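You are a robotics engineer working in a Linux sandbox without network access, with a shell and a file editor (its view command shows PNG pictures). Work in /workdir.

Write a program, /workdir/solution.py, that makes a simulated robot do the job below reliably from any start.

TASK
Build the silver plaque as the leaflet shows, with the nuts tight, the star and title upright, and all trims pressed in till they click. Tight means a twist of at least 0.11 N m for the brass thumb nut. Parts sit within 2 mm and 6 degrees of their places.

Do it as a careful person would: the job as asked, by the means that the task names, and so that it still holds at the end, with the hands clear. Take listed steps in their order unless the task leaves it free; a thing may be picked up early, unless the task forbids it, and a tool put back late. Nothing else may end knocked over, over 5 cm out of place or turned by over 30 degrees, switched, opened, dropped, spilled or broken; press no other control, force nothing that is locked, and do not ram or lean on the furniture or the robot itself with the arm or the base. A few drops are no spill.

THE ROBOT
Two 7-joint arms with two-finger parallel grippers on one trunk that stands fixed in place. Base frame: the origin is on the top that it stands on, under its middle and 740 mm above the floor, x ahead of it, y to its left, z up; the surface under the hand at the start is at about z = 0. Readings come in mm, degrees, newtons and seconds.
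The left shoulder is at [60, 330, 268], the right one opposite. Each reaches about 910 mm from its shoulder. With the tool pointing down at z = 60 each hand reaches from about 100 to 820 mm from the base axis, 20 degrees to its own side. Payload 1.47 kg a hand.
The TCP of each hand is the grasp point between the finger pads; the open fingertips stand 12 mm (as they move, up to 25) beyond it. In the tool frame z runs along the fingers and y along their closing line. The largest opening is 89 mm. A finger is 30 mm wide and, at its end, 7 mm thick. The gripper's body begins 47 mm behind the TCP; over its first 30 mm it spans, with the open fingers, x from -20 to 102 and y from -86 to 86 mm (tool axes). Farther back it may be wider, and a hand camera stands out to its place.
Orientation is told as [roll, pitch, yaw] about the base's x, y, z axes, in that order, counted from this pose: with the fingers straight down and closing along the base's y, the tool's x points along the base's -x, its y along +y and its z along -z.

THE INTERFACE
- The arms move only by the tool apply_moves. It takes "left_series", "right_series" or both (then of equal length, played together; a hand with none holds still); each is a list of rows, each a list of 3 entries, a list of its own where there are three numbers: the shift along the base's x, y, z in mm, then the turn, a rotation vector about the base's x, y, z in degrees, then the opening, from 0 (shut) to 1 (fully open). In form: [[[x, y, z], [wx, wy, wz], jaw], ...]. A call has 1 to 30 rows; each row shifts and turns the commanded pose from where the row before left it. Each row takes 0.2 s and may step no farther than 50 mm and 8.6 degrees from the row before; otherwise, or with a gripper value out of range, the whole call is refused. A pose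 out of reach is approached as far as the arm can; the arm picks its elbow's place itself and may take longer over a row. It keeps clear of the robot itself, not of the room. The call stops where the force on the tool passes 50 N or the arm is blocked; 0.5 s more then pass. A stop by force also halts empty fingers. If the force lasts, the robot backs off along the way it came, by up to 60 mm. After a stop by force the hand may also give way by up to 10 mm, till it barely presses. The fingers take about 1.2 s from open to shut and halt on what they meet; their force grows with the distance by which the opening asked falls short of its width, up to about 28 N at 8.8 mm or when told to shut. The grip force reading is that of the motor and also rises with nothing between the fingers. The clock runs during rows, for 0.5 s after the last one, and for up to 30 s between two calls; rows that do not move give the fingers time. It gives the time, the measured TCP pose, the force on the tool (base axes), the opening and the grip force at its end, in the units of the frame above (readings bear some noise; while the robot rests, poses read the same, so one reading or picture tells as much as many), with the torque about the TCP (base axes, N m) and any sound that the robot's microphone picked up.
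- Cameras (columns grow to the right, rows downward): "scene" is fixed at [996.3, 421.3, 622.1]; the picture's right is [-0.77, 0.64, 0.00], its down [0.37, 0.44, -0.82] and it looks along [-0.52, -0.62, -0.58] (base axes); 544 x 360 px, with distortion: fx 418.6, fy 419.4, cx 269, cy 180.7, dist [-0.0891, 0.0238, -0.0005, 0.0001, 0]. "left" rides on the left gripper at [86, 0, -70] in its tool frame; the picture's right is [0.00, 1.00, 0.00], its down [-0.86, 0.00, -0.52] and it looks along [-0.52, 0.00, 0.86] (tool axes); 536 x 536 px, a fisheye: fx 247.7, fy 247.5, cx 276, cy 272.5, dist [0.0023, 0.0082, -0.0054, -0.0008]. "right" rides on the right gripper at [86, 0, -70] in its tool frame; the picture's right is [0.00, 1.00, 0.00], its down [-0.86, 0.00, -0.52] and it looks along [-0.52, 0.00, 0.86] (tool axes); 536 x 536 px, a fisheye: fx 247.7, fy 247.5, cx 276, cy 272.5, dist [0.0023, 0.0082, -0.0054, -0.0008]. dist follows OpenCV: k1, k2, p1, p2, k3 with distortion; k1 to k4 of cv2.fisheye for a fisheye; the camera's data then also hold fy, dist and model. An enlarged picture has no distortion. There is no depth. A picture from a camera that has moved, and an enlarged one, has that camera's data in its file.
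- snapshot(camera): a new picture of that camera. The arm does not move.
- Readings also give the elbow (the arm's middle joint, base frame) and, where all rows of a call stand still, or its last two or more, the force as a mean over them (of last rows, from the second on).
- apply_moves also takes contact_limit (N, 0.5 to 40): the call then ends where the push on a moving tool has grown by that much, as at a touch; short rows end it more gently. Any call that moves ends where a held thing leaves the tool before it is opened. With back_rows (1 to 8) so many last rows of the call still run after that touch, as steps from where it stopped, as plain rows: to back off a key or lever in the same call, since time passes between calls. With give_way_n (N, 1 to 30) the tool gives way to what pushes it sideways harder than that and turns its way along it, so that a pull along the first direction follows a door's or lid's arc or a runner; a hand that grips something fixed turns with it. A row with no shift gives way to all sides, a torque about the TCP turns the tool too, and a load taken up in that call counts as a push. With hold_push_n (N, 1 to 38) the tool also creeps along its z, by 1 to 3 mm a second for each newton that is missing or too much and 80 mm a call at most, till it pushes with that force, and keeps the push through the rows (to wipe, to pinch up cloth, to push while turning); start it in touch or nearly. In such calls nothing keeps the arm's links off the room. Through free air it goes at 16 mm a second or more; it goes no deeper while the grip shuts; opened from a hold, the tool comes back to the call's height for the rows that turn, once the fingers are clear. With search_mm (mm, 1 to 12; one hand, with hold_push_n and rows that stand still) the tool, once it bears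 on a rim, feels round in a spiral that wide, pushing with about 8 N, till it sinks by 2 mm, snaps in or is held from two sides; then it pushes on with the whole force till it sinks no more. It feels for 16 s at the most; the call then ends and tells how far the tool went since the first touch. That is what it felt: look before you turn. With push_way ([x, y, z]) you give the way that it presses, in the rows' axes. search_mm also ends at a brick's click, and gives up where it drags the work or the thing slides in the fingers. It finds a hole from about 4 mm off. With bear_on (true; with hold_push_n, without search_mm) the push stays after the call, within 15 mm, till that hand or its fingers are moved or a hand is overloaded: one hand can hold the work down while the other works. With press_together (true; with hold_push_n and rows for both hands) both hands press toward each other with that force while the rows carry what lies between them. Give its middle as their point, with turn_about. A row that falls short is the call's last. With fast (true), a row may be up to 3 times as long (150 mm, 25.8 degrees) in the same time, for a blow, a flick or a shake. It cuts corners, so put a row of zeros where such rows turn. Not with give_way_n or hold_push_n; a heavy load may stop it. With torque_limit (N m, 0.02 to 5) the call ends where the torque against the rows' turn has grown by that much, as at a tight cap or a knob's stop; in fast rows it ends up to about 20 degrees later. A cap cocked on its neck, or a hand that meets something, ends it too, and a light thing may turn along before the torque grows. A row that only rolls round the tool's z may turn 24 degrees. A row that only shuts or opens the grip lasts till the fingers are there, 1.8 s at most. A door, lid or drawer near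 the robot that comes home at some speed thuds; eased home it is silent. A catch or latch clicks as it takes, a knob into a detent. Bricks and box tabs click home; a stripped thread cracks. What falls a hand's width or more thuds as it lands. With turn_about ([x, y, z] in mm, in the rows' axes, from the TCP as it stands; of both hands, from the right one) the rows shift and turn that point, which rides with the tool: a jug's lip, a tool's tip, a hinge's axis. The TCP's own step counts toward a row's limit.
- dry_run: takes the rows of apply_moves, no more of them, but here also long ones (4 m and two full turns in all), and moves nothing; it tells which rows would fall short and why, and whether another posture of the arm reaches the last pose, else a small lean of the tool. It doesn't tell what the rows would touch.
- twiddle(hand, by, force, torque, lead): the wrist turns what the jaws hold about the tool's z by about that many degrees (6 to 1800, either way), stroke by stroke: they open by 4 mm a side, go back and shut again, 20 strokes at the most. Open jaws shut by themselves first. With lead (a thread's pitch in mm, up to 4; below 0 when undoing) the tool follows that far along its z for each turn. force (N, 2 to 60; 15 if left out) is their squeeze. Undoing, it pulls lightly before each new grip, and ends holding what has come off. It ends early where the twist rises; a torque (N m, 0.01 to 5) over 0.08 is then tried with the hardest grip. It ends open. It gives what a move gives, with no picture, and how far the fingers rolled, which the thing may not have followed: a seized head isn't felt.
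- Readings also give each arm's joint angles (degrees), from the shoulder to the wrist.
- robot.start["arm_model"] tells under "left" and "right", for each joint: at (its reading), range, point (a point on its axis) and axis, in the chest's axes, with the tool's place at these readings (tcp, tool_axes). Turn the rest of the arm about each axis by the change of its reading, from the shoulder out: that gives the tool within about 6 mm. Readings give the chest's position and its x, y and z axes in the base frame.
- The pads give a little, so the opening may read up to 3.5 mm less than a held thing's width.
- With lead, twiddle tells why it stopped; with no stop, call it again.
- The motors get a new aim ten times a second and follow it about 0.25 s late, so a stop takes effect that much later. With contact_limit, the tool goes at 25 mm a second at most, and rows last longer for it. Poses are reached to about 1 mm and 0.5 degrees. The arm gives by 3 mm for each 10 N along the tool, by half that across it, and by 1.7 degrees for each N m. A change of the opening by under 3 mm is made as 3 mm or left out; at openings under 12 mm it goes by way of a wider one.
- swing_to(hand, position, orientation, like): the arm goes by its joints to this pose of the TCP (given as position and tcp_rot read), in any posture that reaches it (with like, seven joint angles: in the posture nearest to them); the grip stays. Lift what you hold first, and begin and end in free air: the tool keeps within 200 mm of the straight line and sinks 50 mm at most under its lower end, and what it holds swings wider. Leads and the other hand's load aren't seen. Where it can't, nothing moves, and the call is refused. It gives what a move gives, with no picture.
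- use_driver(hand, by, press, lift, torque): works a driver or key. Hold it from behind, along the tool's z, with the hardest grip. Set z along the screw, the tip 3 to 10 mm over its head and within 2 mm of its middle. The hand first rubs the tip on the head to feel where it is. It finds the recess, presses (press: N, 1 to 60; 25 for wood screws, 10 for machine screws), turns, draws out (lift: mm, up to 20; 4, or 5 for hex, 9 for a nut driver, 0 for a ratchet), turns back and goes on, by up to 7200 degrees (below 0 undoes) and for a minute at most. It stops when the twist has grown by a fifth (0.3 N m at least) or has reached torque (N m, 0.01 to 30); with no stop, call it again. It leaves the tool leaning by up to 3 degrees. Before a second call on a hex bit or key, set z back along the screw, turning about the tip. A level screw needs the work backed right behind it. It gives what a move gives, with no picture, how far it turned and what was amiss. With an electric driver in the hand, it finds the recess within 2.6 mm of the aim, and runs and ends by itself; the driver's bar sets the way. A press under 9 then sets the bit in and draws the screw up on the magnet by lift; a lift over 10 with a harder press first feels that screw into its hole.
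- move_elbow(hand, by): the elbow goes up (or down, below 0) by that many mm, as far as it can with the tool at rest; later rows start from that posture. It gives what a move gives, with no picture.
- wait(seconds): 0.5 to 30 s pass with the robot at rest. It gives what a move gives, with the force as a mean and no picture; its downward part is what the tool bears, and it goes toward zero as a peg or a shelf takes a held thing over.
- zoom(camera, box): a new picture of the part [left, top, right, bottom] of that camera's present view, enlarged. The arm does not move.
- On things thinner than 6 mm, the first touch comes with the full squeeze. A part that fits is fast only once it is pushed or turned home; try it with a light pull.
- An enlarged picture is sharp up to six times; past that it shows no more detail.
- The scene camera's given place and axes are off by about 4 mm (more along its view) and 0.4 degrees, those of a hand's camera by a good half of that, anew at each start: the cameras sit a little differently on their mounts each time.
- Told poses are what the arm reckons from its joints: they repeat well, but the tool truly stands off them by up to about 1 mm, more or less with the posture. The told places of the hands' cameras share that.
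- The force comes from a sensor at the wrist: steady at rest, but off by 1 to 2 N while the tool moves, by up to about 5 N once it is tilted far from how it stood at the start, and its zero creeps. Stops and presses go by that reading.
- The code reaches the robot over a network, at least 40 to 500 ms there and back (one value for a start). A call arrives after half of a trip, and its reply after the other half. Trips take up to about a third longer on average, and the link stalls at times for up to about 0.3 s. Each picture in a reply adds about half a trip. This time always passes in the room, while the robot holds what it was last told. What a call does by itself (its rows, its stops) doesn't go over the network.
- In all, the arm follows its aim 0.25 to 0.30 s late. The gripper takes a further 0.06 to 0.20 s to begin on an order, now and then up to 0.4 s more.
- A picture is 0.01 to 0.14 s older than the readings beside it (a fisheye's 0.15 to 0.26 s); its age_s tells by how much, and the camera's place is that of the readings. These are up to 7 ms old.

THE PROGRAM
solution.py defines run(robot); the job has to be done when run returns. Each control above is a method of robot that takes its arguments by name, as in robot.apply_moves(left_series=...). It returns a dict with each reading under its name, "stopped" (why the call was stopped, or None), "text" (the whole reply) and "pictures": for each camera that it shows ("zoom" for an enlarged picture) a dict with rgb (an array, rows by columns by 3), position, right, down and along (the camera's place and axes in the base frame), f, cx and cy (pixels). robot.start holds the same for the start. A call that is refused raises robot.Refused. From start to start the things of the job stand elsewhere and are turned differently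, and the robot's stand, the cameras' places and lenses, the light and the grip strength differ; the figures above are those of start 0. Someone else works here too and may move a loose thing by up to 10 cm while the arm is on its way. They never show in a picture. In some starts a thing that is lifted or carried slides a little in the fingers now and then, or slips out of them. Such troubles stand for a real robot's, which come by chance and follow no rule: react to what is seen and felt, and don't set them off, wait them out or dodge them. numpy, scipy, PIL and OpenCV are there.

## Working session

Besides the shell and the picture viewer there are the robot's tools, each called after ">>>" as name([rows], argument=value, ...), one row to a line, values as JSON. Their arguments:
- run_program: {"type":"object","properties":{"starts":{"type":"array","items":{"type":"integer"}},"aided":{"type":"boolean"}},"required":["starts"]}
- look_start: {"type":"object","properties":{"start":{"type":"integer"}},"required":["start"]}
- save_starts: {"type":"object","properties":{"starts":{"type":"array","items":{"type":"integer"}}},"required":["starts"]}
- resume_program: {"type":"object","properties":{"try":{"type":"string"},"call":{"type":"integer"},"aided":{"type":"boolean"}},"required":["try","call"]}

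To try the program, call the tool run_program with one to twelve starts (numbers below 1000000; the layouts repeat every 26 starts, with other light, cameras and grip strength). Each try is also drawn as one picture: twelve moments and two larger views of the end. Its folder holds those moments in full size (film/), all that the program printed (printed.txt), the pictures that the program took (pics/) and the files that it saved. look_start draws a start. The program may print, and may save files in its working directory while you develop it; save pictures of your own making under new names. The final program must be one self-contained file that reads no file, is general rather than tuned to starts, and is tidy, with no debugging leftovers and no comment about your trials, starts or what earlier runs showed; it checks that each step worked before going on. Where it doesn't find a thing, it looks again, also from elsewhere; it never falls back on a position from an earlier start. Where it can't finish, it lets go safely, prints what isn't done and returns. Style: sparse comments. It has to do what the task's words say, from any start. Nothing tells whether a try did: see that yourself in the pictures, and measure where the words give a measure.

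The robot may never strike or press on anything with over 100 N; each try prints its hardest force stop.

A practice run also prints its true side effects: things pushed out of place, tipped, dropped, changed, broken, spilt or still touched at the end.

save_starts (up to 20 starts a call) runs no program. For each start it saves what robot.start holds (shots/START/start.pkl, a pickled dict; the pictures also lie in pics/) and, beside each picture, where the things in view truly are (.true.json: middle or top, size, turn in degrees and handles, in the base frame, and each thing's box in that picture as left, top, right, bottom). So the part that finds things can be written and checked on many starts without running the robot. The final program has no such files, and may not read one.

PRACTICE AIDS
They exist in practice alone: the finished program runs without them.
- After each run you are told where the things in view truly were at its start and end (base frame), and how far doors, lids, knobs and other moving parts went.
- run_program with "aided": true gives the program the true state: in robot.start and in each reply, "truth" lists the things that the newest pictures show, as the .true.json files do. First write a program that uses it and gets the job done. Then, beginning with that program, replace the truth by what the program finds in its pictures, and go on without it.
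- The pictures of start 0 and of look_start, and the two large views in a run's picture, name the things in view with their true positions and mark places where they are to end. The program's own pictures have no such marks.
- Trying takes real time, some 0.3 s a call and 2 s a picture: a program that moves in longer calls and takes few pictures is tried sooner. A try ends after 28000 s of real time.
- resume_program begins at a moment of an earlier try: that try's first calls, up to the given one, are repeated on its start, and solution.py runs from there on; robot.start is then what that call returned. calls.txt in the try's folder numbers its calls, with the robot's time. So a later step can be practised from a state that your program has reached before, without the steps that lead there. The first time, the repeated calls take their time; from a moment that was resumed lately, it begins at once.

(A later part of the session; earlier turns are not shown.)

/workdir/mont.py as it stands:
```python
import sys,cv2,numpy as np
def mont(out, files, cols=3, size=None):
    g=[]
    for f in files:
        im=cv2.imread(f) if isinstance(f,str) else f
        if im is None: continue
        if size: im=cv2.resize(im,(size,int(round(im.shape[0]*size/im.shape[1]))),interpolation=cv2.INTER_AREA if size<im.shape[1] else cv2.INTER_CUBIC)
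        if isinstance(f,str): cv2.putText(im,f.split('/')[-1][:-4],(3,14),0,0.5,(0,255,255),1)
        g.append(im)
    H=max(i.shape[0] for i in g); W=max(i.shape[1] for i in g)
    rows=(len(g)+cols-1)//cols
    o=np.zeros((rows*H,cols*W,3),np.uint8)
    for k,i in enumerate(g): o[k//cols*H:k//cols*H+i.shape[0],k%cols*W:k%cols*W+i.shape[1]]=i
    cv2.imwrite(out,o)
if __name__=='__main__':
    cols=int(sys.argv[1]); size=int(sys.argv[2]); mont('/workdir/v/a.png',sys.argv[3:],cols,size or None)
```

>>> run_program(starts=[0,2,4,7,10,11,12,13,15,16,18,19])

```text
start 0: the program ran to its end; ended at 2563 s after 1366 calls; force stops 0; side effects: none; picture: runs/034_start0/film.png
truly, at the start (base frame, mm): plaque back middle [438.0, -149.0, 31.0], turned 88.0 degrees; brown window card middle [391.0, -405.0, 17.0], turned 90.0 degrees; black window card middle [549.0, -519.0, 17.0], turned 90.0 degrees; blue window card middle [391.0, -291.0, 17.0], turned 90.0 degrees; red window card middle [549.0, -405.0, 17.0], turned 90.0 degrees; silver window card middle [391.0, -519.0, 17.0], turned 90.0 degrees; mirror tile middle [549.0, -291.0, 16.0], turned 90.0 degrees; black collar middle [488.0, -2.0, 10.0], turned 175.0 degrees; black collar middle [552.0, -35.0, 4.0], turned -121.0 degrees; black collar middle [618.0, 116.0, 10.0], turned 28.0 degrees; black collar middle [555.0, 106.0, 10.0], turned 173.0 degrees; brass thumb nut middle [412.0, 47.0, 14.0], turned 167.0 degrees; brass thumb nut middle [525.0, 17.0, 14.0], turned 28.0 degrees; brass thumb nut middle [415.0, 156.0, 14.0], turned 54.0 degrees; brass thumb nut middle [551.0, 161.0, 14.0], turned -129.0 degrees; blue gem stud middle [579.0, 8.0, 14.0], turned 60.0 degrees
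truly, at the end (base frame, mm): plaque back middle [440.0, -146.0, 31.0], turned 90.0 degrees; brown window card middle [441.0, -146.0, 23.0], turned 90.0 degrees; black window card middle [440.0, -146.0, 28.0], turned 90.0 degrees; blue window card middle [440.0, -145.0, 33.0], turned 90.0 degrees; red window card middle [440.0, -146.0, 38.0], turned 90.0 degrees; silver window card middle [440.0, -146.0, 43.0], turned 90.0 degrees; mirror tile middle [421.0, -146.0, 22.0], turned 89.0 degrees; black collar middle [497.0, -112.0, 50.0], turned 112.0 degrees; black collar middle [384.0, -110.0, 50.0], turned -119.0 degrees; black collar middle [383.0, -180.0, 50.0], turned 155.0 degrees; black collar middle [497.0, -181.0, 50.0], turned -24.0 degrees; brass thumb nut middle [383.0, -181.0, 62.0], turned -129.0 degrees; brass thumb nut middle [383.0, -111.0, 62.0], turned 79.0 degrees; brass thumb nut middle [497.0, -111.0, 62.0], turned 70.0 degrees; brass thumb nut middle [497.0, -181.0, 62.0], turned 66.0 degrees; blue gem stud middle [464.0, -124.0, 49.0], turned 35.0 degrees
collar: dropped on purpose
collar: dropped on purpose
nut: dropped on purpose
nut: dropped on purpose
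nut: dropped on purpose
nut: dropped on purpose
title: dropped on purpose
title: dropped on purpose
red gem: dropped on purpose
blue gem: dropped on purpose
blue gem: dropped on purpose
star: dropped on purpose
star: dropped on purpose

start 2: the program ran to its end; ended at 3771 s after 2184 calls; force stops 0; side effects: none; picture: runs/034_start2/film.png
truly, at the start (base frame, mm): plaque back middle [399.0, -43.0, 31.0], turned 83.0 degrees; brown window card middle [391.0, -305.0, 17.0], turned 90.0 degrees; black window card middle [549.0, -419.0, 17.0], turned 90.0 degrees; blue window card middle [391.0, -191.0, 17.0], turned 90.0 degrees; red window card middle [549.0, -305.0, 17.0], turned 90.0 degrees; silver window card middle [391.0, -419.0, 17.0], turned 90.0 degrees; mirror tile middle [549.0, -191.0, 16.0], turned 90.0 degrees; black collar middle [522.0, 111.0, 10.0], turned 1.0 degrees; black collar middle [561.0, 39.0, 4.0], turned -12.0 degrees; black collar middle [607.0, 72.0, 8.0], turned -146.0 degrees; black collar middle [532.0, 259.0, 10.0], turned -118.0 degrees; brass thumb nut middle [484.0, 158.0, 14.0], turned -108.0 degrees; brass thumb nut middle [434.0, 65.0, 8.0], turned 156.0 degrees; brass thumb nut middle [585.0, 170.0, 14.0], turned 152.0 degrees; brass thumb nut middle [344.0, 280.0, 8.0], turned -131.0 degrees; blue gem stud middle [491.0, 92.0, 14.0], turned 119.0 degrees
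truly, at the end (base frame, mm): plaque back middle [394.0, -52.0, 31.0], turned 86.0 degrees; brown window card middle [394.0, -51.0, 23.0], turned 86.0 degrees; black window card middle [394.0, -52.0, 28.0], turned 87.0 degrees; blue window card middle [394.0, -52.0, 33.0], turned 87.0 degrees; red window card middle [394.0, -52.0, 38.0], turned 86.0 degrees; silver window card middle [394.0, -52.0, 43.0], turned 86.0 degrees; mirror tile middle [375.0, -50.0, 22.0], turned 86.0 degrees; black collar middle [449.0, -90.0, 50.0], turned -53.0 degrees; black collar middle [453.0, -21.0, 50.0], turned -32.0 degrees; black collar middle [340.0, -13.0, 50.0], turned 168.0 degrees; black collar middle [335.0, -83.0, 50.0], turned -175.0 degrees; brass thumb nut middle [335.0, -83.0, 62.0], turned -103.0 degrees; brass thumb nut middle [453.0, -20.0, 62.0], turned 105.0 degrees; brass thumb nut middle [279.0, -37.0, 9.0], turned 33.0 degrees; brass thumb nut middle [339.0, -13.0, 62.0], turned -127.0 degrees; blue gem stud middle [417.0, -75.0, 49.0], turned -111.0 degrees
collar: dropped on purpose
collar: dropped on purpose
collar: dropped on purpose
nut: dropped on purpose
nut: the nut does not go in
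nut: the nut does not go in
nut: the nut is not on its post
nut: dropped on purpose
nut: dropped on purpose
nut: the nut lies where it cannot be gripped
nut: the nut lies where it cannot be gripped
nut: the nut lies where it cannot be gripped
nut: the nut lies where it cannot be gripped
nut: the nut lies where it cannot be gripped
nut: the nut lies where it cannot be gripped
nut: the nut lies where it cannot be gripped
FAILED nut
title: dropped on purpose
title: dropped on purpose
red gem: dropped on purpose
blue gem: dropped on purpose
star: dropped on purpose
star: dropped on purpose
star: the star does not go in
star: the star does not go in
star: the star does not go in
star: the star does not go in
star: the star does not go in
FAILED star

start 4: the program ran to its end; ended at 3533 s after 1872 calls; force stops 0; side effects: none; picture: runs/034_start4/film.png
truly, at the start (base frame, mm): plaque back middle [415.0, 78.0, 31.0], turned 90.0 degrees; brown window card middle [411.0, -202.0, 17.0], turned 90.0 degrees; black window card middle [569.0, -316.0, 17.0], turned 90.0 degrees; blue window card middle [411.0, -88.0, 17.0], turned 90.0 degrees; red window card middle [569.0, -202.0, 17.0], turned 90.0 degrees; silver window card middle [411.0, -316.0, 17.0], turned 90.0 degrees; mirror tile middle [569.0, -88.0, 16.0], turned 90.0 degrees; black collar middle [458.0, 166.0, 4.0], turned 172.0 degrees; black collar middle [570.0, 257.0, 10.0], turned 90.0 degrees; black collar middle [613.0, 218.0, 4.0], turned -32.0 degrees; black collar middle [599.0, 373.0, 10.0], turned 45.0 degrees; brass thumb nut middle [365.0, 223.0, 14.0], turned -106.0 degrees; brass thumb nut middle [527.0, 248.0, 14.0], turned -175.0 degrees; brass thumb nut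 middle [411.0, 383.0, 14.0], turned -175.0 degrees; brass thumb nut middle [545.0, 371.0, 14.0], turned -171.0 degrees; blue gem stud middle [551.0, 145.0, 8.0], turned -98.0 degrees
truly, at the end (base frame, mm): plaque back middle [416.0, 79.0, 31.0], turned 90.0 degrees; brown window card middle [415.0, 79.0, 23.0], turned 90.0 degrees; black window card middle [416.0, 79.0, 28.0], turned 90.0 degrees; blue window card middle [415.0, 79.0, 33.0], turned 90.0 degrees; red window card middle [416.0, 79.0, 38.0], turned 90.0 degrees; silver window card middle [416.0, 79.0, 43.0], turned 90.0 degrees; mirror tile middle [396.0, 79.0, 22.0], turned 90.0 degrees; black collar middle [359.0, 114.0, 50.0], turned 169.0 degrees; black collar middle [359.0, 44.0, 50.0], turned 24.0 degrees; black collar middle [473.0, 43.0, 50.0], turned -155.0 degrees; black collar middle [473.0, 114.0, 50.0], turned 15.0 degrees; brass thumb nut middle [406.0, 156.0, 9.0], turned 178.0 degrees; brass thumb nut middle [519.0, 281.0, 14.0], turned -143.0 degrees; brass thumb nut middle [359.0, 44.0, 62.0], turned -136.0 degrees; brass thumb nut middle [545.0, 371.0, 14.0], turned -171.0 degrees; blue gem stud middle [440.0, 57.0, 49.0], turned 78.0 degrees
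setting the small parts upright: the fingers missed the star
collar: dropped on purpose
collar: dropped on purpose
collar: dropped on purpose
collar: the fingers missed the collar
collar: the fingers missed the collar
collar: the fingers met something over the collar
collar: the fingers met something over the collar
collar: the fingers met something over the collar
nut: dropped on purpose
nut: dropped on purpose
nut: the nut does not go in
nut: the nut does not go in
nut: the nut does not go in
nut: the nut does not go in
nut: the nut does not go in
nut: the nut does not go in
FAILED nut
red gem: dropped on purpose
blue gem: the blue gem has slipped out
blue gem: dropped on purpose
star: dropped on purpose
star: dropped on purpose
star: the star does not go in
star: the star does not go in
star: the star does not go in
star: the star does not go in
star: the star does not go in
FAILED star

start 7: the program ran to its end; ended at 5878 s after 3258 calls; force stops 0; side effects: none; picture: runs/034_start7/film.png
truly, at the start (base frame, mm): plaque back middle [428.0, -33.0, 31.0], turned 87.0 degrees; brown window card middle [391.0, -305.0, 17.0], turned 90.0 degrees; black window card middle [549.0, -419.0, 17.0], turned 90.0 degrees; blue window card middle [391.0, -191.0, 17.0], turned 90.0 degrees; red window card middle [549.0, -305.0, 17.0], turned 90.0 degrees; silver window card middle [391.0, -419.0, 17.0], turned 90.0 degrees; mirror tile middle [549.0, -191.0, 16.0], turned 90.0 degrees; black collar middle [583.0, 106.0, 10.0], turned 91.0 degrees; black collar middle [583.0, 33.0, 4.0], turned -146.0 degrees; black collar middle [610.0, 197.0, 10.0], turned 111.0 degrees; black collar middle [414.0, 253.0, 10.0], turned 101.0 degrees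; brass thumb nut middle [539.0, 130.0, 14.0], turned -17.0 degrees; brass thumb nut middle [536.0, 68.0, 11.0], turned 175.0 degrees; brass thumb nut middle [616.0, 147.0, 14.0], turned 171.0 degrees; brass thumb nut middle [615.0, 276.0, 14.0], turned 44.0 degrees; blue gem stud middle [371.0, 59.0, 8.0], turned 5.0 degrees
truly, at the end (base frame, mm): plaque back middle [425.0, -37.0, 31.0], turned 86.0 degrees; black window card middle [425.0, -36.0, 28.0], turned 86.0 degrees; blue window card middle [425.0, -36.0, 33.0], turned 86.0 degrees; red window card middle [425.0, -37.0, 38.0], turned 86.0 degrees; silver window card middle [387.0, 75.0, 13.0], turned 86.0 degrees; mirror tile middle [406.0, -35.0, 22.0], turned 85.0 degrees; black collar middle [304.0, 87.0, 7.0], turned -18.0 degrees; black collar middle [324.0, 104.0, 7.0], turned 96.0 degrees; black collar middle [356.0, 152.0, 7.0], turned -97.0 degrees; black collar middle [452.0, 126.0, 16.0], turned -68.0 degrees; brass thumb nut middle [539.0, 130.0, 14.0], turned -17.0 degrees; brass thumb nut middle [532.0, 171.0, 14.0], turned 172.0 degrees; brass thumb nut middle [616.0, 147.0, 14.0], turned 171.0 degrees; brass thumb nut middle [615.0, 276.0, 14.0], turned 44.0 degrees; blue gem stud middle [454.0, -65.0, 48.0], turned 99.0 degrees; red gem stud middle [411.0, 72.0, 19.0], turned -46.0 degrees
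red card: the red card has slipped out
silver card: the silver card has slipped out
collar: dropped on purpose
collar: dropped on purpose
collar: dropped on purpose
collar: the collar lies where it cannot be gripped
collar: the collar lies where it cannot be gripped
collar: the collar lies where it cannot be gripped
collar: the collar lies where it cannot be gripped
collar: the collar lies where it cannot be gripped
collar: the collar lies where it cannot be gripped
collar: the collar lies where it cannot be gripped
FAILED collar
title: dropped on purpose
title: no title is to be seen
title: no title is to be seen
title: no title is to be seen
title: no title is to be seen
title: no title is to be seen
title: no title is to be seen
FAILED title
red gem: dropped on purpose
red gem: the fingers missed the red gem
red gem: the plaque is not where it was
red gem: the plaque is not where it was
red gem: the red gem has slipped out
red gem: the plaque is not where it was
red gem: the plaque is not where it was
FAILED red gem
blue gem: the plaque is not where it was
blue gem: the plaque is not where it was
blue gem: the plaque is not where it was
blue gem: the plaque is not where it was
blue gem: the plaque is not where it was
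blue gem: the blue gem has slipped out
blue gem: the fingers missed the blue gem
FAILED blue gem
star: dropped on purpose
star: the star is no longer where it was
star: no star is to be seen
star: no star is to be seen
star: no star is to be seen
star: no star is to be seen
star: no star is to be seen
FAILED star

start 10: the program ran to its end; ended at 2930 s after 1579 calls; force stops 0; side effects: none; picture: runs/034_start10/film.png
truly, at the start (base frame, mm): plaque back middle [442.0, 66.0, 31.0], turned 87.0 degrees; brown window card middle [391.0, -205.0, 17.0], turned 90.0 degrees; black window card middle [549.0, -319.0, 17.0], turned 90.0 degrees; blue window card middle [391.0, -91.0, 17.0], turned 90.0 degrees; red window card middle [549.0, -205.0, 17.0], turned 90.0 degrees; silver window card middle [391.0, -319.0, 17.0], turned 90.0 degrees; mirror tile middle [549.0, -91.0, 16.0], turned 90.0 degrees; black collar middle [526.0, 209.0, 10.0], turned 83.0 degrees; black collar middle [513.0, 253.0, 10.0], turned -47.0 degrees; black collar middle [533.0, 405.0, 4.0], turned 135.0 degrees; black collar middle [379.0, 343.0, 10.0], turned 65.0 degrees; brass thumb nut middle [579.0, 155.0, 8.0], turned 157.0 degrees; brass thumb nut middle [480.0, 162.0, 9.0], turned 173.0 degrees; brass thumb nut middle [551.0, 324.0, 14.0], turned 16.0 degrees; brass thumb nut middle [576.0, 367.0, 14.0], turned 32.0 degrees; blue gem stud middle [362.0, 141.0, 7.0], turned 13.0 degrees
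truly, at the end (base frame, mm): plaque back middle [442.0, 69.0, 31.0], turned 88.0 degrees; brown window card middle [442.0, 70.0, 23.0], turned 88.0 degrees; black window card middle [441.0, 69.0, 28.0], turned 88.0 degrees; blue window card middle [442.0, 70.0, 33.0], turned 88.0 degrees; red window card middle [442.0, 69.0, 38.0], turned 88.0 degrees; silver window card middle [442.0, 69.0, 43.0], turned 88.0 degrees; mirror tile middle [423.0, 70.0, 22.0], turned 87.0 degrees; black collar middle [386.0, 107.0, 50.0], turned 104.0 degrees; black collar middle [500.0, 102.0, 50.0], turned -179.0 degrees; black collar middle [497.0, 32.0, 50.0], turned -120.0 degrees; black collar middle [384.0, 37.0, 50.0], turned 9.0 degrees; brass thumb nut middle [386.0, 107.0, 62.0], turned -86.0 degrees; brass thumb nut middle [383.0, 37.0, 62.0], turned -86.0 degrees; brass thumb nut middle [497.0, 32.0, 62.0], turned 79.0 degrees; brass thumb nut middle [500.0, 102.0, 62.0], turned 144.0 degrees; blue gem stud middle [467.0, 90.0, 49.0], turned 113.0 degrees
brown card: the brown card has slipped out
brown card: the brown card has slipped out
silver card: the silver card has slipped out
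collar: dropped on purpose
collar: dropped on purpose
collar: dropped on purpose
nut: dropped on purpose
nut: dropped on purpose
nut: the nut has slipped out
nut: the nut is no longer where it was
nut: dropped on purpose
nut: dropped on purpose
title: dropped on purpose
blue gem: dropped on purpose
star: dropped on purpose
star: dropped on purpose

start 11: the program ran to its end; ended at 3884 s after 1775 calls; force stops 0; side effects: none; picture: runs/034_start11/film.png
truly, at the start (base frame, mm): plaque back middle [440.0, 70.0, 31.0], turned 90.0 degrees; brown window card middle [393.0, -201.0, 17.0], turned 89.0 degrees; black window card middle [549.0, -318.0, 17.0], turned 89.0 degrees; blue window card middle [395.0, -87.0, 17.0], turned 89.0 degrees; red window card middle [551.0, -204.0, 17.0], turned 89.0 degrees; silver window card middle [391.0, -315.0, 17.0], turned 89.0 degrees; mirror tile middle [553.0, -90.0, 16.0], turned 89.0 degrees; black collar middle [552.0, 153.0, 4.0], turned -170.0 degrees; black collar middle [570.0, 257.0, 10.0], turned 90.0 degrees; black collar middle [601.0, 371.0, 10.0], turned -132.0 degrees; black collar middle [559.0, 310.0, 10.0], turned 107.0 degrees; brass thumb nut middle [372.0, 201.0, 14.0], turned -104.0 degrees; brass thumb nut middle [515.0, 257.0, 14.0], turned 90.0 degrees; brass thumb nut middle [621.0, 203.0, 9.0], turned 96.0 degrees; brass thumb nut middle [461.0, 404.0, 8.0], turned -37.0 degrees; blue gem stud middle [491.0, 159.0, 8.0], turned -156.0 degrees
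truly, at the end (base frame, mm): plaque back middle [440.0, 70.0, 31.0], turned 89.0 degrees; brown window card middle [439.0, 70.0, 23.0], turned 89.0 degrees; black window card middle [439.0, 70.0, 28.0], turned 89.0 degrees; blue window card middle [440.0, 69.0, 33.0], turned 89.0 degrees; red window card middle [440.0, 69.0, 38.0], turned 89.0 degrees; silver window card middle [440.0, 69.0, 43.0], turned 89.0 degrees; mirror tile middle [420.0, 70.0, 22.0], turned 89.0 degrees; black collar middle [498.0, 103.0, 50.0], turned -173.0 degrees; black collar middle [382.0, 36.0, 50.0], turned 28.0 degrees; black collar middle [384.0, 105.0, 50.0], turned 118.0 degrees; black collar middle [496.0, 33.0, 50.0], turned 13.0 degrees; brass thumb nut middle [382.0, 36.0, 62.0], turned -79.0 degrees; brass thumb nut middle [383.0, 106.0, 62.0], turned 143.0 degrees; brass thumb nut middle [496.0, 34.0, 62.0], turned -46.0 degrees; brass thumb nut middle [497.0, 103.0, 62.0], turned 88.0 degrees; blue gem stud middle [465.0, 91.0, 49.0], turned 98.0 degrees
collar: dropped on purpose
collar: dropped on purpose
collar: the collar is no longer where it was
collar: dropped on purpose
nut: dropped on purpose
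nut: dropped on purpose
nut: the nut does not go in
nut: the nut does not go in
nut: the nut does not go in
nut: the nut is not on its post
title: dropped on purpose
red gem: dropped on purpose
blue gem: dropped on purpose
star: dropped on purpose
star: dropped on purpose
star: the star does not go in
star: the star does not go in
star: the star does not go in
star: the star does not go in
star: the star does not go in
FAILED star

start 12: the program ran to its end; ended at 3585 s after 1891 calls; force stops 0; side effects: none; picture: runs/034_start12/film.png
truly, at the start (base frame, mm): plaque back middle [404.0, 71.0, 31.0], turned 88.0 degrees; brown window card middle [391.0, -205.0, 17.0], turned 90.0 degrees; black window card middle [549.0, -319.0, 17.0], turned 90.0 degrees; blue window card middle [391.0, -91.0, 17.0], turned 90.0 degrees; red window card middle [549.0, -205.0, 17.0], turned 90.0 degrees; silver window card middle [391.0, -319.0, 17.0], turned 90.0 degrees; mirror tile middle [549.0, -91.0, 16.0], turned 90.0 degrees; black collar middle [414.0, 222.0, 10.0], turned -118.0 degrees; black collar middle [493.0, 245.0, 10.0], turned -98.0 degrees; black collar middle [369.0, 344.0, 10.0], turned 20.0 degrees; black collar middle [585.0, 174.0, 8.0], turned 56.0 degrees; brass thumb nut middle [527.0, 169.0, 8.0], turned -62.0 degrees; brass thumb nut middle [477.0, 204.0, 14.0], turned 67.0 degrees; brass thumb nut middle [551.0, 391.0, 14.0], turned 108.0 degrees; brass thumb nut middle [480.0, 300.0, 14.0], turned 64.0 degrees; blue gem stud middle [461.0, 166.0, 8.0], turned -102.0 degrees
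truly, at the end (base frame, mm): plaque back middle [407.0, 71.0, 31.0], turned 87.0 degrees; brown window card middle [407.0, 70.0, 23.0], turned 87.0 degrees; black window card middle [406.0, 71.0, 28.0], turned 87.0 degrees; blue window card middle [406.0, 71.0, 33.0], turned 87.0 degrees; red window card middle [407.0, 70.0, 38.0], turned 87.0 degrees; silver window card middle [406.0, 71.0, 43.0], turned 87.0 degrees; mirror tile middle [388.0, 72.0, 22.0], turned 87.0 degrees; black collar middle [465.0, 103.0, 50.0], turned 160.0 degrees; black collar middle [348.0, 39.0, 50.0], turned -161.0 degrees; black collar middle [351.0, 109.0, 50.0], turned -54.0 degrees; black collar middle [375.0, 63.0, 29.0], turned 128.0 degrees; brass thumb nut middle [527.0, 169.0, 8.0], turned -62.0 degrees; brass thumb nut middle [477.0, 204.0, 14.0], turned 67.0 degrees; brass thumb nut middle [551.0, 391.0, 14.0], turned 108.0 degrees; brass thumb nut middle [480.0, 300.0, 14.0], turned 64.0 degrees; blue gem stud middle [289.0, 171.0, 8.0], turned -73.0 degrees
collar: the collar is no longer where it was
collar: dropped on purpose
collar: dropped on purpose
collar: the fingers missed the collar
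collar: the collar lies where it cannot be gripped
collar: the collar lies where it cannot be gripped
collar: the collar lies where it cannot be gripped
collar: the fingers missed the collar
collar: the collar lies where it cannot be gripped
collar: the collar lies where it cannot be gripped
FAILED collar
title: dropped on purpose
title: dropped on purpose
red gem: dropped on purpose
blue gem: dropped on purpose
blue gem: no blue gem is to be seen
blue gem: no blue gem is to be seen
blue gem: no blue gem is to be seen
blue gem: no blue gem is to be seen
blue gem: no blue gem is to be seen
blue gem: no blue gem is to be seen
blue gem: no blue gem is to be seen
FAILED blue gem
star: dropped on purpose
star: dropped on purpose

start 13: the program crashed; ended at 884 s after 514 calls; force stops 0; side effects: none; picture: runs/034_start13/film.png
truly, at the start (base frame, mm): plaque back middle [421.0, 56.0, 31.0], turned 89.0 degrees; brown window card middle [391.0, -205.0, 17.0], turned 90.0 degrees; black window card middle [549.0, -319.0, 17.0], turned 90.0 degrees; blue window card middle [391.0, -91.0, 17.0], turned 90.0 degrees; red window card middle [549.0, -205.0, 17.0], turned 90.0 degrees; silver window card middle [391.0, -319.0, 17.0], turned 90.0 degrees; mirror tile middle [549.0, -91.0, 16.0], turned 90.0 degrees; black collar middle [535.0, 161.0, 4.0], turned 2.0 degrees; black collar middle [361.0, 165.0, 4.0], turned 116.0 degrees; black collar middle [614.0, 163.0, 4.0], turned -130.0 degrees; black collar middle [479.0, 290.0, 10.0], turned -159.0 degrees; brass thumb nut middle [578.0, 161.0, 8.0], turned -3.0 degrees; brass thumb nut middle [484.0, 240.0, 14.0], turned -155.0 degrees; brass thumb nut middle [622.0, 228.0, 9.0],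 turned -86.0 degrees; brass thumb nut middle [502.0, 384.0, 14.0], turned -112.0 degrees; blue gem stud middle [519.0, 198.0, 14.0], turned 174.0 degrees
truly, at the end (base frame, mm): plaque back middle [419.0, 56.0, 31.0], turned 89.0 degrees; brown window card middle [418.0, 56.0, 23.0], turned 89.0 degrees; black window card middle [418.0, 56.0, 28.0], turned 89.0 degrees; blue window card middle [391.0, -91.0, 17.0], turned 90.0 degrees; red window card middle [549.0, -205.0, 17.0], turned 90.0 degrees; silver window card middle [391.0, -319.0, 17.0], turned 90.0 degrees; mirror tile middle [400.0, 57.0, 22.0], turned 89.0 degrees; black collar middle [535.0, 161.0, 4.0], turned 2.0 degrees; black collar middle [361.0, 165.0, 4.0], turned 116.0 degrees; black collar middle [614.0, 163.0, 4.0], turned -130.0 degrees; black collar middle [479.0, 290.0, 10.0], turned -159.0 degrees; brass thumb nut middle [578.0, 161.0, 8.0], turned -3.0 degrees; brass thumb nut middle [484.0, 240.0, 14.0], turned -155.0 degrees; brass thumb nut middle [563.0, 222.0, 14.0], turned -168.0 degrees; brass thumb nut middle [502.0, 384.0, 14.0], turned -112.0 degrees; blue gem stud middle [519.0, 198.0, 14.0], turned 174.0 degrees
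black card: the black card has slipped out
black card: the plaque is not where it was
black card: the fingers met something over the black card
black card: the black card does not go in
black card: the fingers met something over the black card
black card: the black card does not go in
black card: the black card is not to be seen
FAILED black card
Traceback (most recent call last):
  File "solution.py", line 2185, in run
    job.bench.see_plaque(L); L.look(carry(job.bench.plaque,around(oblong(134,90,46))))
    ~~~~~~~~~~~~~~~~~~~~^^^
  File "solution.py", line 1313, in see_plaque
    if self.plaque is not None and self.fit_plaque(arm, self.plaque):
                                   ~~~~~~~~~~~~~~~^^^^^^^^^^^^^^^^^^
  File "solution.py", line 1294, in fit_plaque
    view = arm.look_from(overhead(arm, rough[:3, 3]), carry(rough, around(BOARD_SOLID.points, 14)))
  File "solution.py", line 1037, in look_from
    self.travel(shifted(goal, inward * max(self.beyond(goal) + 12, 0)), opening)
    ~~~~~~~~~~~^^^^^^^^^^^^^^^^^^^^^^^^^^^^^^^^^^^^^^^^^^^^^^^^^^^^^^^^^^^^^^^^^
  File "solution.py", line 962, in travel
    self.go(*up, *across, *down)
    ~~~~~~~^^^^^^^^^^^^^^^^^^^^^
  File "solution.py", line 945, in go
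    raise Trouble(f"the {self.side} hand did not get to {goals[-1][:3, 3].round()}")
<run_path>.Trouble: the left hand did not get to [399. 142. 135.]

start 15: the program ran to its end; ended at 3993 s after 2127 calls; force stops 0; side effects: none; picture: runs/034_start15/film.png
truly, at the start (base frame, mm): plaque back middle [418.0, -35.0, 31.0], turned 90.0 degrees; brown window card middle [391.0, -305.0, 17.0], turned 90.0 degrees; black window card middle [549.0, -419.0, 17.0], turned 90.0 degrees; blue window card middle [391.0, -191.0, 17.0], turned 90.0 degrees; red window card middle [549.0, -305.0, 17.0], turned 90.0 degrees; silver window card middle [391.0, -419.0, 17.0], turned 90.0 degrees; mirror tile middle [549.0, -191.0, 16.0], turned 90.0 degrees; black collar middle [574.0, 140.0, 10.0], turned 147.0 degrees; black collar middle [397.0, 133.0, 10.0], turned -9.0 degrees; black collar middle [536.0, 292.0, 10.0], turned 109.0 degrees; black collar middle [619.0, 110.0, 4.0], turned -25.0 degrees; brass thumb nut middle [578.0, 64.0, 8.0], turned 113.0 degrees; brass thumb nut middle [467.0, 110.0, 14.0], turned 64.0 degrees; brass thumb nut middle [511.0, 220.0, 14.0], turned 90.0 degrees; brass thumb nut middle [497.0, 317.0, 9.0], turned 175.0 degrees; blue gem stud middle [507.0, 58.0, 8.0], turned -38.0 degrees
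truly, at the end (base frame, mm): plaque back middle [418.0, -35.0, 31.0], turned 89.0 degrees; brown window card middle [418.0, -35.0, 23.0], turned 89.0 degrees; black window card middle [418.0, -35.0, 28.0], turned 90.0 degrees; blue window card middle [418.0, -35.0, 33.0], turned 89.0 degrees; red window card middle [418.0, -35.0, 38.0], turned 90.0 degrees; silver window card middle [418.0, -35.0, 43.0], turned 90.0 degrees; mirror tile middle [400.0, -35.0, 22.0], turned 179.0 degrees; black collar middle [360.0, -70.0, 50.0], turned 104.0 degrees; black collar middle [361.0, 1.0, 50.0], turned -42.0 degrees; black collar middle [279.0, 74.0, 4.0], turned -99.0 degrees; black collar middle [475.0, 0.0, 50.0], turned -56.0 degrees; brass thumb nut middle [578.0, 64.0, 8.0], turned 113.0 degrees; brass thumb nut middle [467.0, 110.0, 14.0], turned 64.0 degrees; brass thumb nut middle [511.0, 220.0, 14.0], turned 90.0 degrees; brass thumb nut middle [559.0, 212.0, 14.0], turned 11.0 degrees; blue gem stud middle [441.0, -58.0, 49.0], turned -99.0 degrees
brown card: the brown card has slipped out
mirror tile: the mirror tile has slipped out
collar: dropped on purpose
collar: dropped on purpose
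collar: the fingers missed the collar
collar: the collar lies where it cannot be gripped
collar: the collar lies where it cannot be gripped
collar: the collar lies where it cannot be gripped
collar: the collar lies where it cannot be gripped
collar: the collar lies where it cannot be gripped
collar: the collar lies where it cannot be gripped
collar: the collar lies where it cannot be gripped
FAILED collar
title: dropped on purpose
title: dropped on purpose
title: no title is to be seen
title: no title is to be seen
title: no title is to be seen
title: no title is to be seen
title: no title is to be seen
FAILED title
red gem: dropped on purpose
blue gem: dropped on purpose
blue gem: dropped on purpose
star: dropped on purpose
star: dropped on purpose

start 16: the program ran to its end; ended at 4512 s after 2462 calls; force stops 0; side effects: none; picture: runs/034_start16/film.png
truly, at the start (base frame, mm): plaque back middle [429.0, 61.0, 31.0], turned 96.0 degrees; brown window card middle [391.0, -205.0, 17.0], turned 90.0 degrees; black window card middle [549.0, -319.0, 17.0], turned 90.0 degrees; blue window card middle [391.0, -91.0, 17.0], turned 90.0 degrees; red window card middle [549.0, -205.0, 17.0], turned 90.0 degrees; silver window card middle [391.0, -319.0, 17.0], turned 90.0 degrees; mirror tile middle [549.0, -91.0, 16.0], turned 90.0 degrees; black collar middle [551.0, 166.0, 4.0], turned -94.0 degrees; black collar middle [572.0, 129.0, 4.0], turned 51.0 degrees; black collar middle [610.0, 237.0, 8.0], turned 100.0 degrees; black collar middle [581.0, 284.0, 10.0], turned -14.0 degrees; brass thumb nut middle [374.0, 223.0, 14.0], turned 149.0 degrees; brass thumb nut middle [418.0, 216.0, 14.0], turned 135.0 degrees; brass thumb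 nut middle [375.0, 293.0, 14.0], turned 101.0 degrees; brass thumb nut middle [576.0, 408.0, 9.0], turned 4.0 degrees; blue gem stud middle [476.0, 195.0, 14.0], turned 28.0 degrees
truly, at the end (base frame, mm): plaque back middle [431.0, 60.0, 31.0], turned 95.0 degrees; brown window card middle [431.0, 60.0, 23.0], turned 96.0 degrees; black window card middle [431.0, 60.0, 28.0], turned 96.0 degrees; blue window card middle [431.0, 60.0, 33.0], turned 96.0 degrees; red window card middle [431.0, 60.0, 38.0], turned 96.0 degrees; silver window card middle [431.0, 60.0, 43.0], turned 96.0 degrees; mirror tile middle [412.0, 59.0, 22.0], turned 96.0 degrees; black collar middle [484.0, 100.0, 50.0], turned -94.0 degrees; black collar middle [371.0, 89.0, 50.0], turned 5.0 degrees; black collar middle [491.0, 30.0, 50.0], turned -148.0 degrees; black collar middle [377.0, 20.0, 50.0], turned -73.0 degrees; brass thumb nut middle [377.0, 20.0, 62.0], turned -144.0 degrees; brass thumb nut middle [484.0, 100.0, 62.0], turned 168.0 degrees; brass thumb nut middle [491.0, 31.0, 62.0], turned 38.0 degrees; brass thumb nut middle [371.0, 90.0, 62.0], turned 146.0 degrees; blue gem stud middle [457.0, 40.0, 49.0], turned 148.0 degrees
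setting the small parts upright: the nut has slipped out
setting the small parts upright: the fingers missed the red gem
silver card: the silver card has slipped out
collar: dropped on purpose
collar: dropped on purpose
collar: the collar lies where it cannot be gripped
collar: dropped on purpose
nut: dropped on purpose
nut: dropped on purpose
nut: dropped on purpose
nut: the nut has slipped out
nut: the nut is not on its post
title: dropped on purpose
title: no title is to be seen
title: no title is to be seen
title: no title is to be seen
title: no title is to be seen
title: no title is to be seen
title: no title is to be seen
FAILED title
red gem: dropped on purpose
blue gem: dropped on purpose
blue gem: dropped on purpose
star: dropped on purpose
star: dropped on purpose
star: the star does not go in
star: the star does not go in
star: the star does not go in
star: the star does not go in
star: the star does not go in
FAILED star

start 18: the program ran to its end; ended at 2643 s after 1425 calls; force stops 0; side effects: none; picture: runs/034_start18/film.png
truly, at the start (base frame, mm): plaque back middle [427.0, 59.0, 31.0], turned 83.0 degrees; brown window card middle [391.0, -205.0, 17.0], turned 90.0 degrees; black window card middle [549.0, -319.0, 17.0], turned 90.0 degrees; blue window card middle [391.0, -91.0, 17.0], turned 90.0 degrees; red window card middle [549.0, -205.0, 17.0], turned 90.0 degrees; silver window card middle [391.0, -319.0, 17.0], turned 90.0 degrees; mirror tile middle [549.0, -91.0, 16.0], turned 90.0 degrees; black collar middle [495.0, 161.0, 4.0], turned 98.0 degrees; black collar middle [570.0, 258.0, 10.0], turned 90.0 degrees; black collar middle [481.0, 344.0, 10.0], turned 60.0 degrees; black collar middle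 [519.0, 307.0, 10.0], turned 120.0 degrees; brass thumb nut middle [551.0, 128.0, 8.0], turned -4.0 degrees; brass thumb nut middle [515.0, 258.0, 14.0], turned 90.0 degrees; brass thumb nut middle [422.0, 364.0, 14.0], turned -79.0 degrees; brass thumb nut middle [617.0, 210.0, 8.0], turned -174.0 degrees; blue gem stud middle [418.0, 212.0, 14.0], turned 97.0 degrees
truly, at the end (base frame, mm): plaque back middle [425.0, 58.0, 31.0], turned 83.0 degrees; brown window card middle [426.0, 58.0, 23.0], turned 83.0 degrees; black window card middle [426.0, 58.0, 28.0], turned 83.0 degrees; blue window card middle [425.0, 58.0, 33.0], turned 83.0 degrees; red window card middle [425.0, 58.0, 38.0], turned 83.0 degrees; silver window card middle [425.0, 58.0, 43.0], turned 83.0 degrees; mirror tile middle [407.0, 61.0, 22.0], turned 83.0 degrees; black collar middle [486.0, 86.0, 50.0], turned 97.0 degrees; black collar middle [478.0, 17.0, 50.0], turned 165.0 degrees; black collar middle [373.0, 100.0, 50.0], turned -13.0 degrees; black collar middle [365.0, 30.0, 50.0], turned 46.0 degrees; brass thumb nut middle [478.0, 17.0, 62.0], turned -56.0 degrees; brass thumb nut middle [365.0, 31.0, 62.0], turned 135.0 degrees; brass thumb nut middle [486.0, 86.0, 62.0], turned -48.0 degrees; brass thumb nut middle [373.0, 100.0, 62.0], turned -147.0 degrees; blue gem stud middle [447.0, 34.0, 49.0], turned 90.0 degrees
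collar: dropped on purpose
collar: dropped on purpose
collar: dropped on purpose
collar: dropped on purpose
nut: dropped on purpose
nut: dropped on purpose
nut: dropped on purpose
nut: dropped on purpose
title: dropped on purpose
red gem: dropped on purpose
blue gem: dropped on purpose
blue gem: dropped on purpose
star: dropped on purpose
star: dropped on purpose

start 19: the program ran to its end; ended at 3714 s after 1935 calls; force stops 0; side effects: none; picture: runs/034_start19/film.png
truly, at the start (base frame, mm): plaque back middle [447.0, 69.0, 31.0], turned 91.0 degrees; brown window card middle [391.0, -205.0, 17.0], turned 90.0 degrees; black window card middle [549.0, -319.0, 17.0], turned 90.0 degrees; blue window card middle [391.0, -91.0, 17.0], turned 90.0 degrees; red window card middle [549.0, -205.0, 17.0], turned 90.0 degrees; silver window card middle [391.0, -319.0, 17.0], turned 90.0 degrees; mirror tile middle [549.0, -91.0, 16.0], turned 90.0 degrees; black collar middle [571.0, 155.0, 4.0], turned -179.0 degrees; black collar middle [481.0, 183.0, 10.0], turned 52.0 degrees; black collar middle [536.0, 348.0, 10.0], turned -171.0 degrees; black collar middle [598.0, 254.0, 10.0], turned -59.0 degrees; brass thumb nut middle [389.0, 230.0, 14.0], turned 96.0 degrees; brass thumb nut middle [415.0, 176.0, 14.0], turned 19.0 degrees; brass thumb nut middle [578.0, 347.0, 14.0], turned -163.0 degrees; brass thumb nut middle [617.0, 320.0, 8.0], turned -19.0 degrees; blue gem stud middle [480.0, 218.0, 14.0], turned -13.0 degrees
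truly, at the end (base frame, mm): plaque back middle [445.0, 69.0, 31.0], turned 89.0 degrees; brown window card middle [445.0, 69.0, 23.0], turned 89.0 degrees; black window card middle [446.0, 69.0, 28.0], turned 89.0 degrees; blue window card middle [446.0, 69.0, 33.0], turned 89.0 degrees; red window card middle [445.0, 69.0, 38.0], turned 89.0 degrees; silver window card middle [445.0, 69.0, 43.0], turned 89.0 degrees; mirror tile middle [426.0, 70.0, 22.0], turned 89.0 degrees; black collar middle [389.0, 105.0, 50.0], turned 123.0 degrees; black collar middle [503.0, 103.0, 50.0], turned 51.0 degrees; black collar middle [501.0, 33.0, 50.0], turned 47.0 degrees; black collar middle [387.0, 36.0, 50.0], turned -120.0 degrees; brass thumb nut middle [501.0, 33.0, 62.0], turned 61.0 degrees; brass thumb nut middle [503.0, 103.0, 62.0], turned 120.0 degrees; brass thumb nut middle [388.0, 36.0, 62.0], turned -113.0 degrees; brass thumb nut middle [389.0, 106.0, 62.0], turned 6.0 degrees; blue gem stud middle [469.0, 47.0, 49.0], turned -86.0 degrees
blue card: the blue card does not go in
collar: dropped on purpose
collar: the collar is no longer where it was
collar: dropped on purpose
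collar: dropped on purpose
nut: dropped on purpose
nut: dropped on purpose
nut: dropped on purpose
nut: dropped on purpose
title: dropped on purpose
title: no title is to be seen
title: no title is to be seen
title: no title is to be seen
title: no title is to be seen
title: no title is to be seen
title: no title is to be seen
FAILED title
red gem: dropped on purpose
blue gem: dropped on purpose
blue gem: dropped on purpose
```

```bash
cd /workdir
awk '/step 8 /{f=1} /step 9 /{exit} f' runs/034_start7/log.txt | grep -v "^   pic" | awk '/^#/{print $1,$3,$4,$6,$7,$8,$9,$10,$11; next}{print substr($0,1,135)}' | cut -c1-135 | tail -32
```

```text
#359 r go<travel<let_go [425.1, -162.7, 145.4] [-0.1, -0.1, -89.9]
#361 r go<travel<look_from [387.4, -335.0, 134.1] [0.1, 0.1, -89.9]
   fit resting<fit_sheet<see_sheet [ 387.89 -249.57   15.14] tilt 0 yaw -179.4 d [-0.11 -0.18  1.14  0.    0.    0.59] q 0.93
   fit resting<fit_sheet<see_sheet [ 387.89 -249.57   15.14] tilt 0 yaw -179.4 d [-0.11 -0.18  1.14  0.    0.    0.59] q 0.93
   fit side_shown<resting<fit_sheet [ 387.88 -249.57   15.14] tilt 0 yaw -179.4 d [-0.01 -0.    0.    0.    0.    0.  ] q 0.99
   fit side_shown<fit_sheet<see_sheet [ 387.78 -249.5    14.  ] tilt 0 yaw -179.4 d [-0.11  0.07  0.    0.    0.    0.  ] q 0.88
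#363 r go<travel<drop_in [428.3, -249.5, 71.7] [0.0, 0.1, -89.4]
   TAKE silver card [ 427.63 -249.16   36.58] yaw -89 held [ -0.   -39.75  22.58] open 62.5 score 11.8
#364 r go<close_on<take [428.2, -248.9, 46.3] [0.0, 0.1, -89.4]
#365 r settle<close_on<take [427.2, -249.2, 47.4] [0.0, 0.1, -89.5]
#366 r feel<close_on<take [427.3, -248.9, 37.2] [0.0, 0.1, -89.5]
#367 r grip<close_on<take [427.3, -248.9, 37.4] [0.0, 0.1, -89.5]
#368 r feel<rise<take [427.6, -249.1, 50.7] [0.0, 0.1, -89.5]
#369 r go<travel<look_from [424.0, -119.8, 134.6] [0.0, 0.0, -90.1]
   fit fit_plaque<see_plaque<bring [424.83 -33.41  -0.19] tilt 0 yaw 176.2 d [ 0.32  0.63 -0.19  0.    0.    0.05] q 0.89
   fit fit_plaque<see_plaque<bring [424.83 -33.41  -0.19] tilt 0 yaw 176.2 d [ 0.32  0.63 -0.19  0.    0.    0.05] q 0.89
#371 r go<travel<bring [464.9, -35.9, 126.7] [0.1, 0.0, -93.7]
   fit check_held<bring<bring2 [  0.4  -39.59  22.97] tilt 180 yaw -13.0 d [ 0.66  0.16 -0.43 -0.04  0.05 -0.07] q 0.98
   fit check_held<bring<bring2 [  0.41 -39.59  22.96] tilt 180 yaw -8.9 d [ 0.67  0.16 -0.44 -0.05  0.06 -0.07] q 0.98
   fit sight<bring<bring2 [424.68 -34.51   0.  ] tilt 0 yaw 176.2 d [-0.15 -1.1   0.    0.    0.    0.01] q 0.81
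   fit sight<bring<bring2 [424.68 -34.52   0.  ] tilt 0 yaw 176.2 d [-0.15 -1.11  0.    0.    0.    0.01] q 0.81
#374 r go<insert<bring [464.5, -38.2, 88.9] [0.1, 0.0, -93.7]
#375 r settle<insert<bring [464.1, -38.1, 87.7] [-0.2, 0.0, -93.9]
#376 r settle<insert<bring [463.8, -37.0, 88.2] [-0.3, 0.0, -93.6]
#377 r settle<insert<bring [465.0, -37.9, 88.4] [0.3, 0.0, -94.1]
#378 r feel<insert<bring [464.6, -37.5, 79.2] [0.3, 0.0, -94.1]
#379 r feel<insert<bring [465.0, -37.3, 74.3] [0.1, 0.1, -94.1]
#380 r grip<release<drop_in [465.0, -37.6, 74.1] [0.2, 0.0, -94.1]
#381 r feel<rise<release [464.7, -36.8, 87.8] [0.1, 0.1, -94.1]
#382 r go<travel<touch [447.1, -35.4, 93.8] [0.1, -0.5, -93.5]
#383 r feel<touch<lay [446.8, -34.5, 70.4] [0.1, -0.5, -93.5]
#384 r feel<rise<lay [446.7, -34.8, 84.5] [0.2, -0.5, -93.5]
```

```bash
cd /workdir && awk '/step 19 /{f=1} /step 20 /{exit} f&&/LOCATE red|TAKE|DROP|!!!!|FREE /' runs/034_start7/log.txt | cut -c1-110 | head -9; echo; awk '/step 5 /{f=1} f' runs/034_start13/log.txt | grep -v "side_shown\|settle\|fit_plaque\|resting\|travel<look\|check_held" | awk '/^#/{s=""; if($0~/stopped/) s="STOP"; print $1,$3,substr($4,1,22),$6,$7,$8,$9,$10,$11,s; next} /pic/{p=substr($2,1,3); next} {print p,substr($0,1,105)}' | sed -n 7,64p
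```

```text
   TAKE red gem [406.46 154.68  37.03] yaw 135 held [ 7.    0.   26.53] open 22.6 score 11.9
   DROP red gem at [448.6 -30.3  87.9] in plaque [-23.87  -5.81  87.9 ]
!!!! TROUBLE dropped on purpose ['put_trim', 'bring2', 'bring', 'insert', 'go', 'play2']
   LOCATE red gem [448.82 -36.32  48.12] tilt 0 yaw 0.0 q 0.75 from [449.53 -35.12  50.8 ]
   TAKE red gem [450.64 -43.08  76.83] yaw 105 held [-7.    0.   26.53] open 22.6 score 11.9
!!!! TROUBLE the fingers missed the red gem ['put_trim', 'fetch', 'pick', '_take2', 'take', 'close_on']
   LOCATE red gem [447.93 -36.58  46.55] tilt 0 yaw 0.0 q 0.78 from [448.25 -35.85  50.8 ]
   TAKE red gem [446.12 -29.82  72.33] yaw 105 held [ 7.    0.   26.53] open 22.6 score 11.9
!!!! TROUBLE the plaque is not where it was ['put_trim', 'bring2', 'bring', 'sight']

#268 r feel<rise<take [583.7, -318.2, 48.6] [0.0, -0.1, -90.0] 
#271 r go<travel<bring [455.8, 55.6, 122.4] [0.2, -0.3, -91.0] 
093    fit sight<bring<bring2 [420.47  56.16   0.  ] tilt 0 yaw 178.9 d [-0.69  0.2   0.    0.    0.   -0.13]
093    fit sight<bring<bring2 [420.47  56.16   0.  ] tilt 0 yaw 178.9 d [-0.69  0.2   0.    0.    0.   -0.13]
#274 r go<insert<bring [456.1, 56.0, 89.4] [-0.1, 0.1, -91.0] STOP
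093 !!!! TROUBLE the black card has slipped out ['lay', 'drop_in', 'bring2', 'bring', 'insert', 'go', 'play']
#275 r grip<release<let_go [456.0, 55.9, 89.2] [-0.1, 0.1, -91.0] 
#276 r feel<rise<release [456.2, 56.2, 103.6] [0.0, 0.1, -91.0] 
#277 r go<travel<let_go [456.0, 56.1, 112.2] [-0.1, 0.1, -91.0] 
097    LOCSHEET black card [455.44  24.14   6.98] tilt 23 yaw 86.8 q 0.26 from [452.    21.92  14.  ] tilt 0 
100    LOCSHEET black card [419.79  80.88  62.75] tilt 1 yaw 179.1 q 0.39 from [426.    77.92  57.  ] tilt 0 
105    LOCSHEET black card [419.26  55.94  62.55] tilt 1 yaw 178.9 q 0.66 from [418.    58.32  57.  ] tilt 0 
#309 r go<travel<drop_in [454.3, 56.6, 117.9] [-0.4, -1.1, -90.8] 
110    TAKE black card [454.23  55.58  83.2 ] yaw -91 held [ -0.   -34.83  20.91] open 72.35 score 9.6
#310 r go<close_on<take [454.3, 56.3, 93.3] [-0.3, -1.0, -91.3] 
#311 r feel<close_on<take [454.2, 56.3, 83.2] [-0.3, -1.0, -91.3] 
#312 r grip<close_on<take [454.2, 56.2, 83.4] [-0.3, -1.0, -91.3] 
#313 r feel<rise<take [453.9, 56.1, 97.3] [-0.3, -1.0, -91.3] 
#316 r go<travel<bring [434.3, 56.9, 123.5] [0.0, 0.3, -91.0] 
113    fit sight<bring<bring2 [400.04  56.87   0.  ] tilt 0 yaw 179.1 d [0.5  0.33 0.   0.   0.   0.09] q 0.1
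113    fit sight<bring<bring2 [399.98  56.7    0.  ] tilt 0 yaw 178.9 d [ 0.45  0.17  0.    0.    0.   -0.16]
113 !!!! TROUBLE the plaque is not where it was ['lay', 'drop_in', 'bring2', 'bring', 'sight']
#319 r feel<rise<let_go [434.3, 56.4, 138.3] [0.0, 0.3, -91.0] 
#320 r go<travel<put_back [454.0, 55.9, 108.9] [-0.3, -0.8, -91.0] 
#321 r feel<put_back<let_go [454.8, 56.0, 83.3] [-0.4, -0.8, -91.0] STOP
#322 r grip<release<put_back [454.7, 55.9, 83.2] [-0.4, -0.8, -91.0] 
#323 r feel<rise<release [454.3, 55.7, 98.1] [-0.3, -0.8, -91.0] 
#324 r grip<release<let_go [454.2, 55.7, 97.8] [-0.3, -0.8, -91.0] 
#325 r feel<rise<release [454.4, 55.6, 112.0] [-0.3, -0.8, -91.1] 
#326 r go<travel<let_go [454.3, 55.7, 112.3] [0.1, -0.2, -91.0] 
117    LOCSHEET black card [421.03  56.03  26.16] tilt 1 yaw 179.1 q 0.56 from [420.    63.82  35.  ] tilt 0 
#336 r go<travel<drop_in [455.8, 54.1, 81.4] [0.3, 1.1, -91.0] 
118    TAKE black card [455.75  55.18  47.24] yaw -91 held [ -0.   -34.83  20.91] open 72.35 score 9.6
#337 r go<close_on<take [455.1, 54.8, 56.7] [0.2, 0.9, -91.0] 
#341 r feel<close_on<take [455.8, 55.1, 55.9] [0.3, 0.6, -90.8] STOP
118 !!!! TROUBLE the fingers met something over the black card ['lay', 'drop_in', '_take2', 'take', 'close_on
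#342 r grip<release<let_go [456.3, 54.9, 55.9] [0.3, 0.6, -90.8] 
#343 r feel<rise<release [455.7, 55.4, 70.0] [0.3, 0.6, -90.8] 
#344 r go<travel<let_go [456.1, 55.0, 112.1] [0.1, 0.2, -90.9] 
121    LOCSHEET black card [420.36  55.84  25.05] tilt 0 yaw 179.3 q 0.68 from [421.03  56.03  26.16] tilt 1 
#353 r go<travel<drop_in [401.2, 22.7, 86.3] [0.3, 0.1, 179.2] 
122    TAKE black card [400.85  22.93  50.93] yaw 179 held [ 19.   -33.33  25.72] open 31.35 score 6.3
#354 r go<close_on<take [401.5, 22.3, 61.6] [0.2, 0.1, 179.1] 
#358 r feel<close_on<take [400.7, 23.1, 51.0] [0.5, 0.5, 179.3] 
#359 r grip<close_on<take [400.5, 23.2, 50.9] [0.4, 0.5, 179.2] 
#360 r feel<rise<take [400.4, 23.1, 65.5] [0.4, 0.5, 179.3] 
#363 r go<travel<bring [378.7, 24.7, 127.6] [-0.1, 0.0, 178.9] 
#366 r go<insert<bring [380.2, 23.9, 90.3] [0.4, 0.5, 179.0] 
#369 r feel<insert<bring [380.0, 24.1, 88.5] [0.5, 0.6, 179.2] STOP
#370 r press<insert<bring [380.2, 23.9, 88.4] [0.4, 0.5, 179.2] 
#371 r press<insert<bring [380.3, 23.9, 88.4] [0.4, 0.5, 179.3] 
#372 r press<insert<bring [380.3, 24.0, 88.4] [0.4, 0.4, 179.3] 
#373 r ease<press<insert [380.2, 23.9, 88.4] [0.4, 0.6, 179.2] 
#374 r ease<press<insert [380.2, 23.9, 88.4] [0.4, 0.6, 179.2] 
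#375 r ease<press<insert [379.7, 23.8, 88.4] [0.5, 0.6, 179.2] 
#376 r search<insert<bring [382.0, 22.9, 88.2] [0.2, 0.3, 179.9] 
#377 r ease<search<insert [381.5, 21.8, 88.1] [0.6, 0.3, 179.4] 
#378 r ease<search<insert [381.5, 21.8, 88.1] [0.6, 0.3, 179.4] 
```

```bash
cd /workdir && awk '/step 5 /{f=1} f' runs/034_start13/log.txt | awk '/pic/{p=substr($2,1,3); next} /fit_plaque/{n++; if(n%2==0||1) print p,$3,$4,$5,$6,$9,$10,$NF}' | awk 'NR%2==0' | sed -n 2,16p | tr '\n' ';'; echo; tail -22 runs/034_start13/log.txt | grep "^#" | tail -3 | cut -c1-330; python3 mont.py 4 480 runs/034_start13/{106,107,108,111}_*.png
```

```text
106 [420.47 56.16 0. ] yaw 178.9 0.00;108 [428. 55.63 0. ] yaw 0.0 0.00;110 [399.6 55.92 0.07] tilt -0.3 d 0.61;111 [399.53 56.54 -0.22] tilt 179.0 d 0.56;118 [399.23 56.22 -0.21] tilt 178.9 d 0.60;122 [399.76 57.17 -0.38] tilt 179.2 d 0.59;123 [398.58 56.51 -0.39] tilt 179.1 d 0.42;130 [399.22 56.41 -0.09] tilt 178.9 d 0.62;134 [399.64 56.24 -0.59] tilt 178.7 d 0.61;135 [398.81 55.54 -0.29] tilt 178.8 d 0.37;167 line 1294, in fit_plaque   fit_plaque;
#513 883s l play2<go<travel 4 [425.0, 264.4, 192.5] [0.9, 9.2, 92.7] F [7.8, 40.6, 9.8] Tz 0.49 gap 36.0 0.1 q [62, -29, -53, 141, -16, 57, -66] ['left hand out of reach, approached as far as the arm can: row 1 (row 1: the arm would meet the other arm; short by 46.0 mm and 3.0 degrees)']
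#514 884s l play2<go<travel 4 [425.1, 264.4, 192.7] [0.8, 9.3, 92.7] F [8.1, 40.8, 10.0] Tz 0.48 gap 36.0 0.0 q [62, -29, -53, 141, -16, 57, -66] ['left hand out of reach, approached as far as the arm can: row 1 (row 1: the arm would meet the other arm; short by 46.0 mm and 3.0 degrees)']
```

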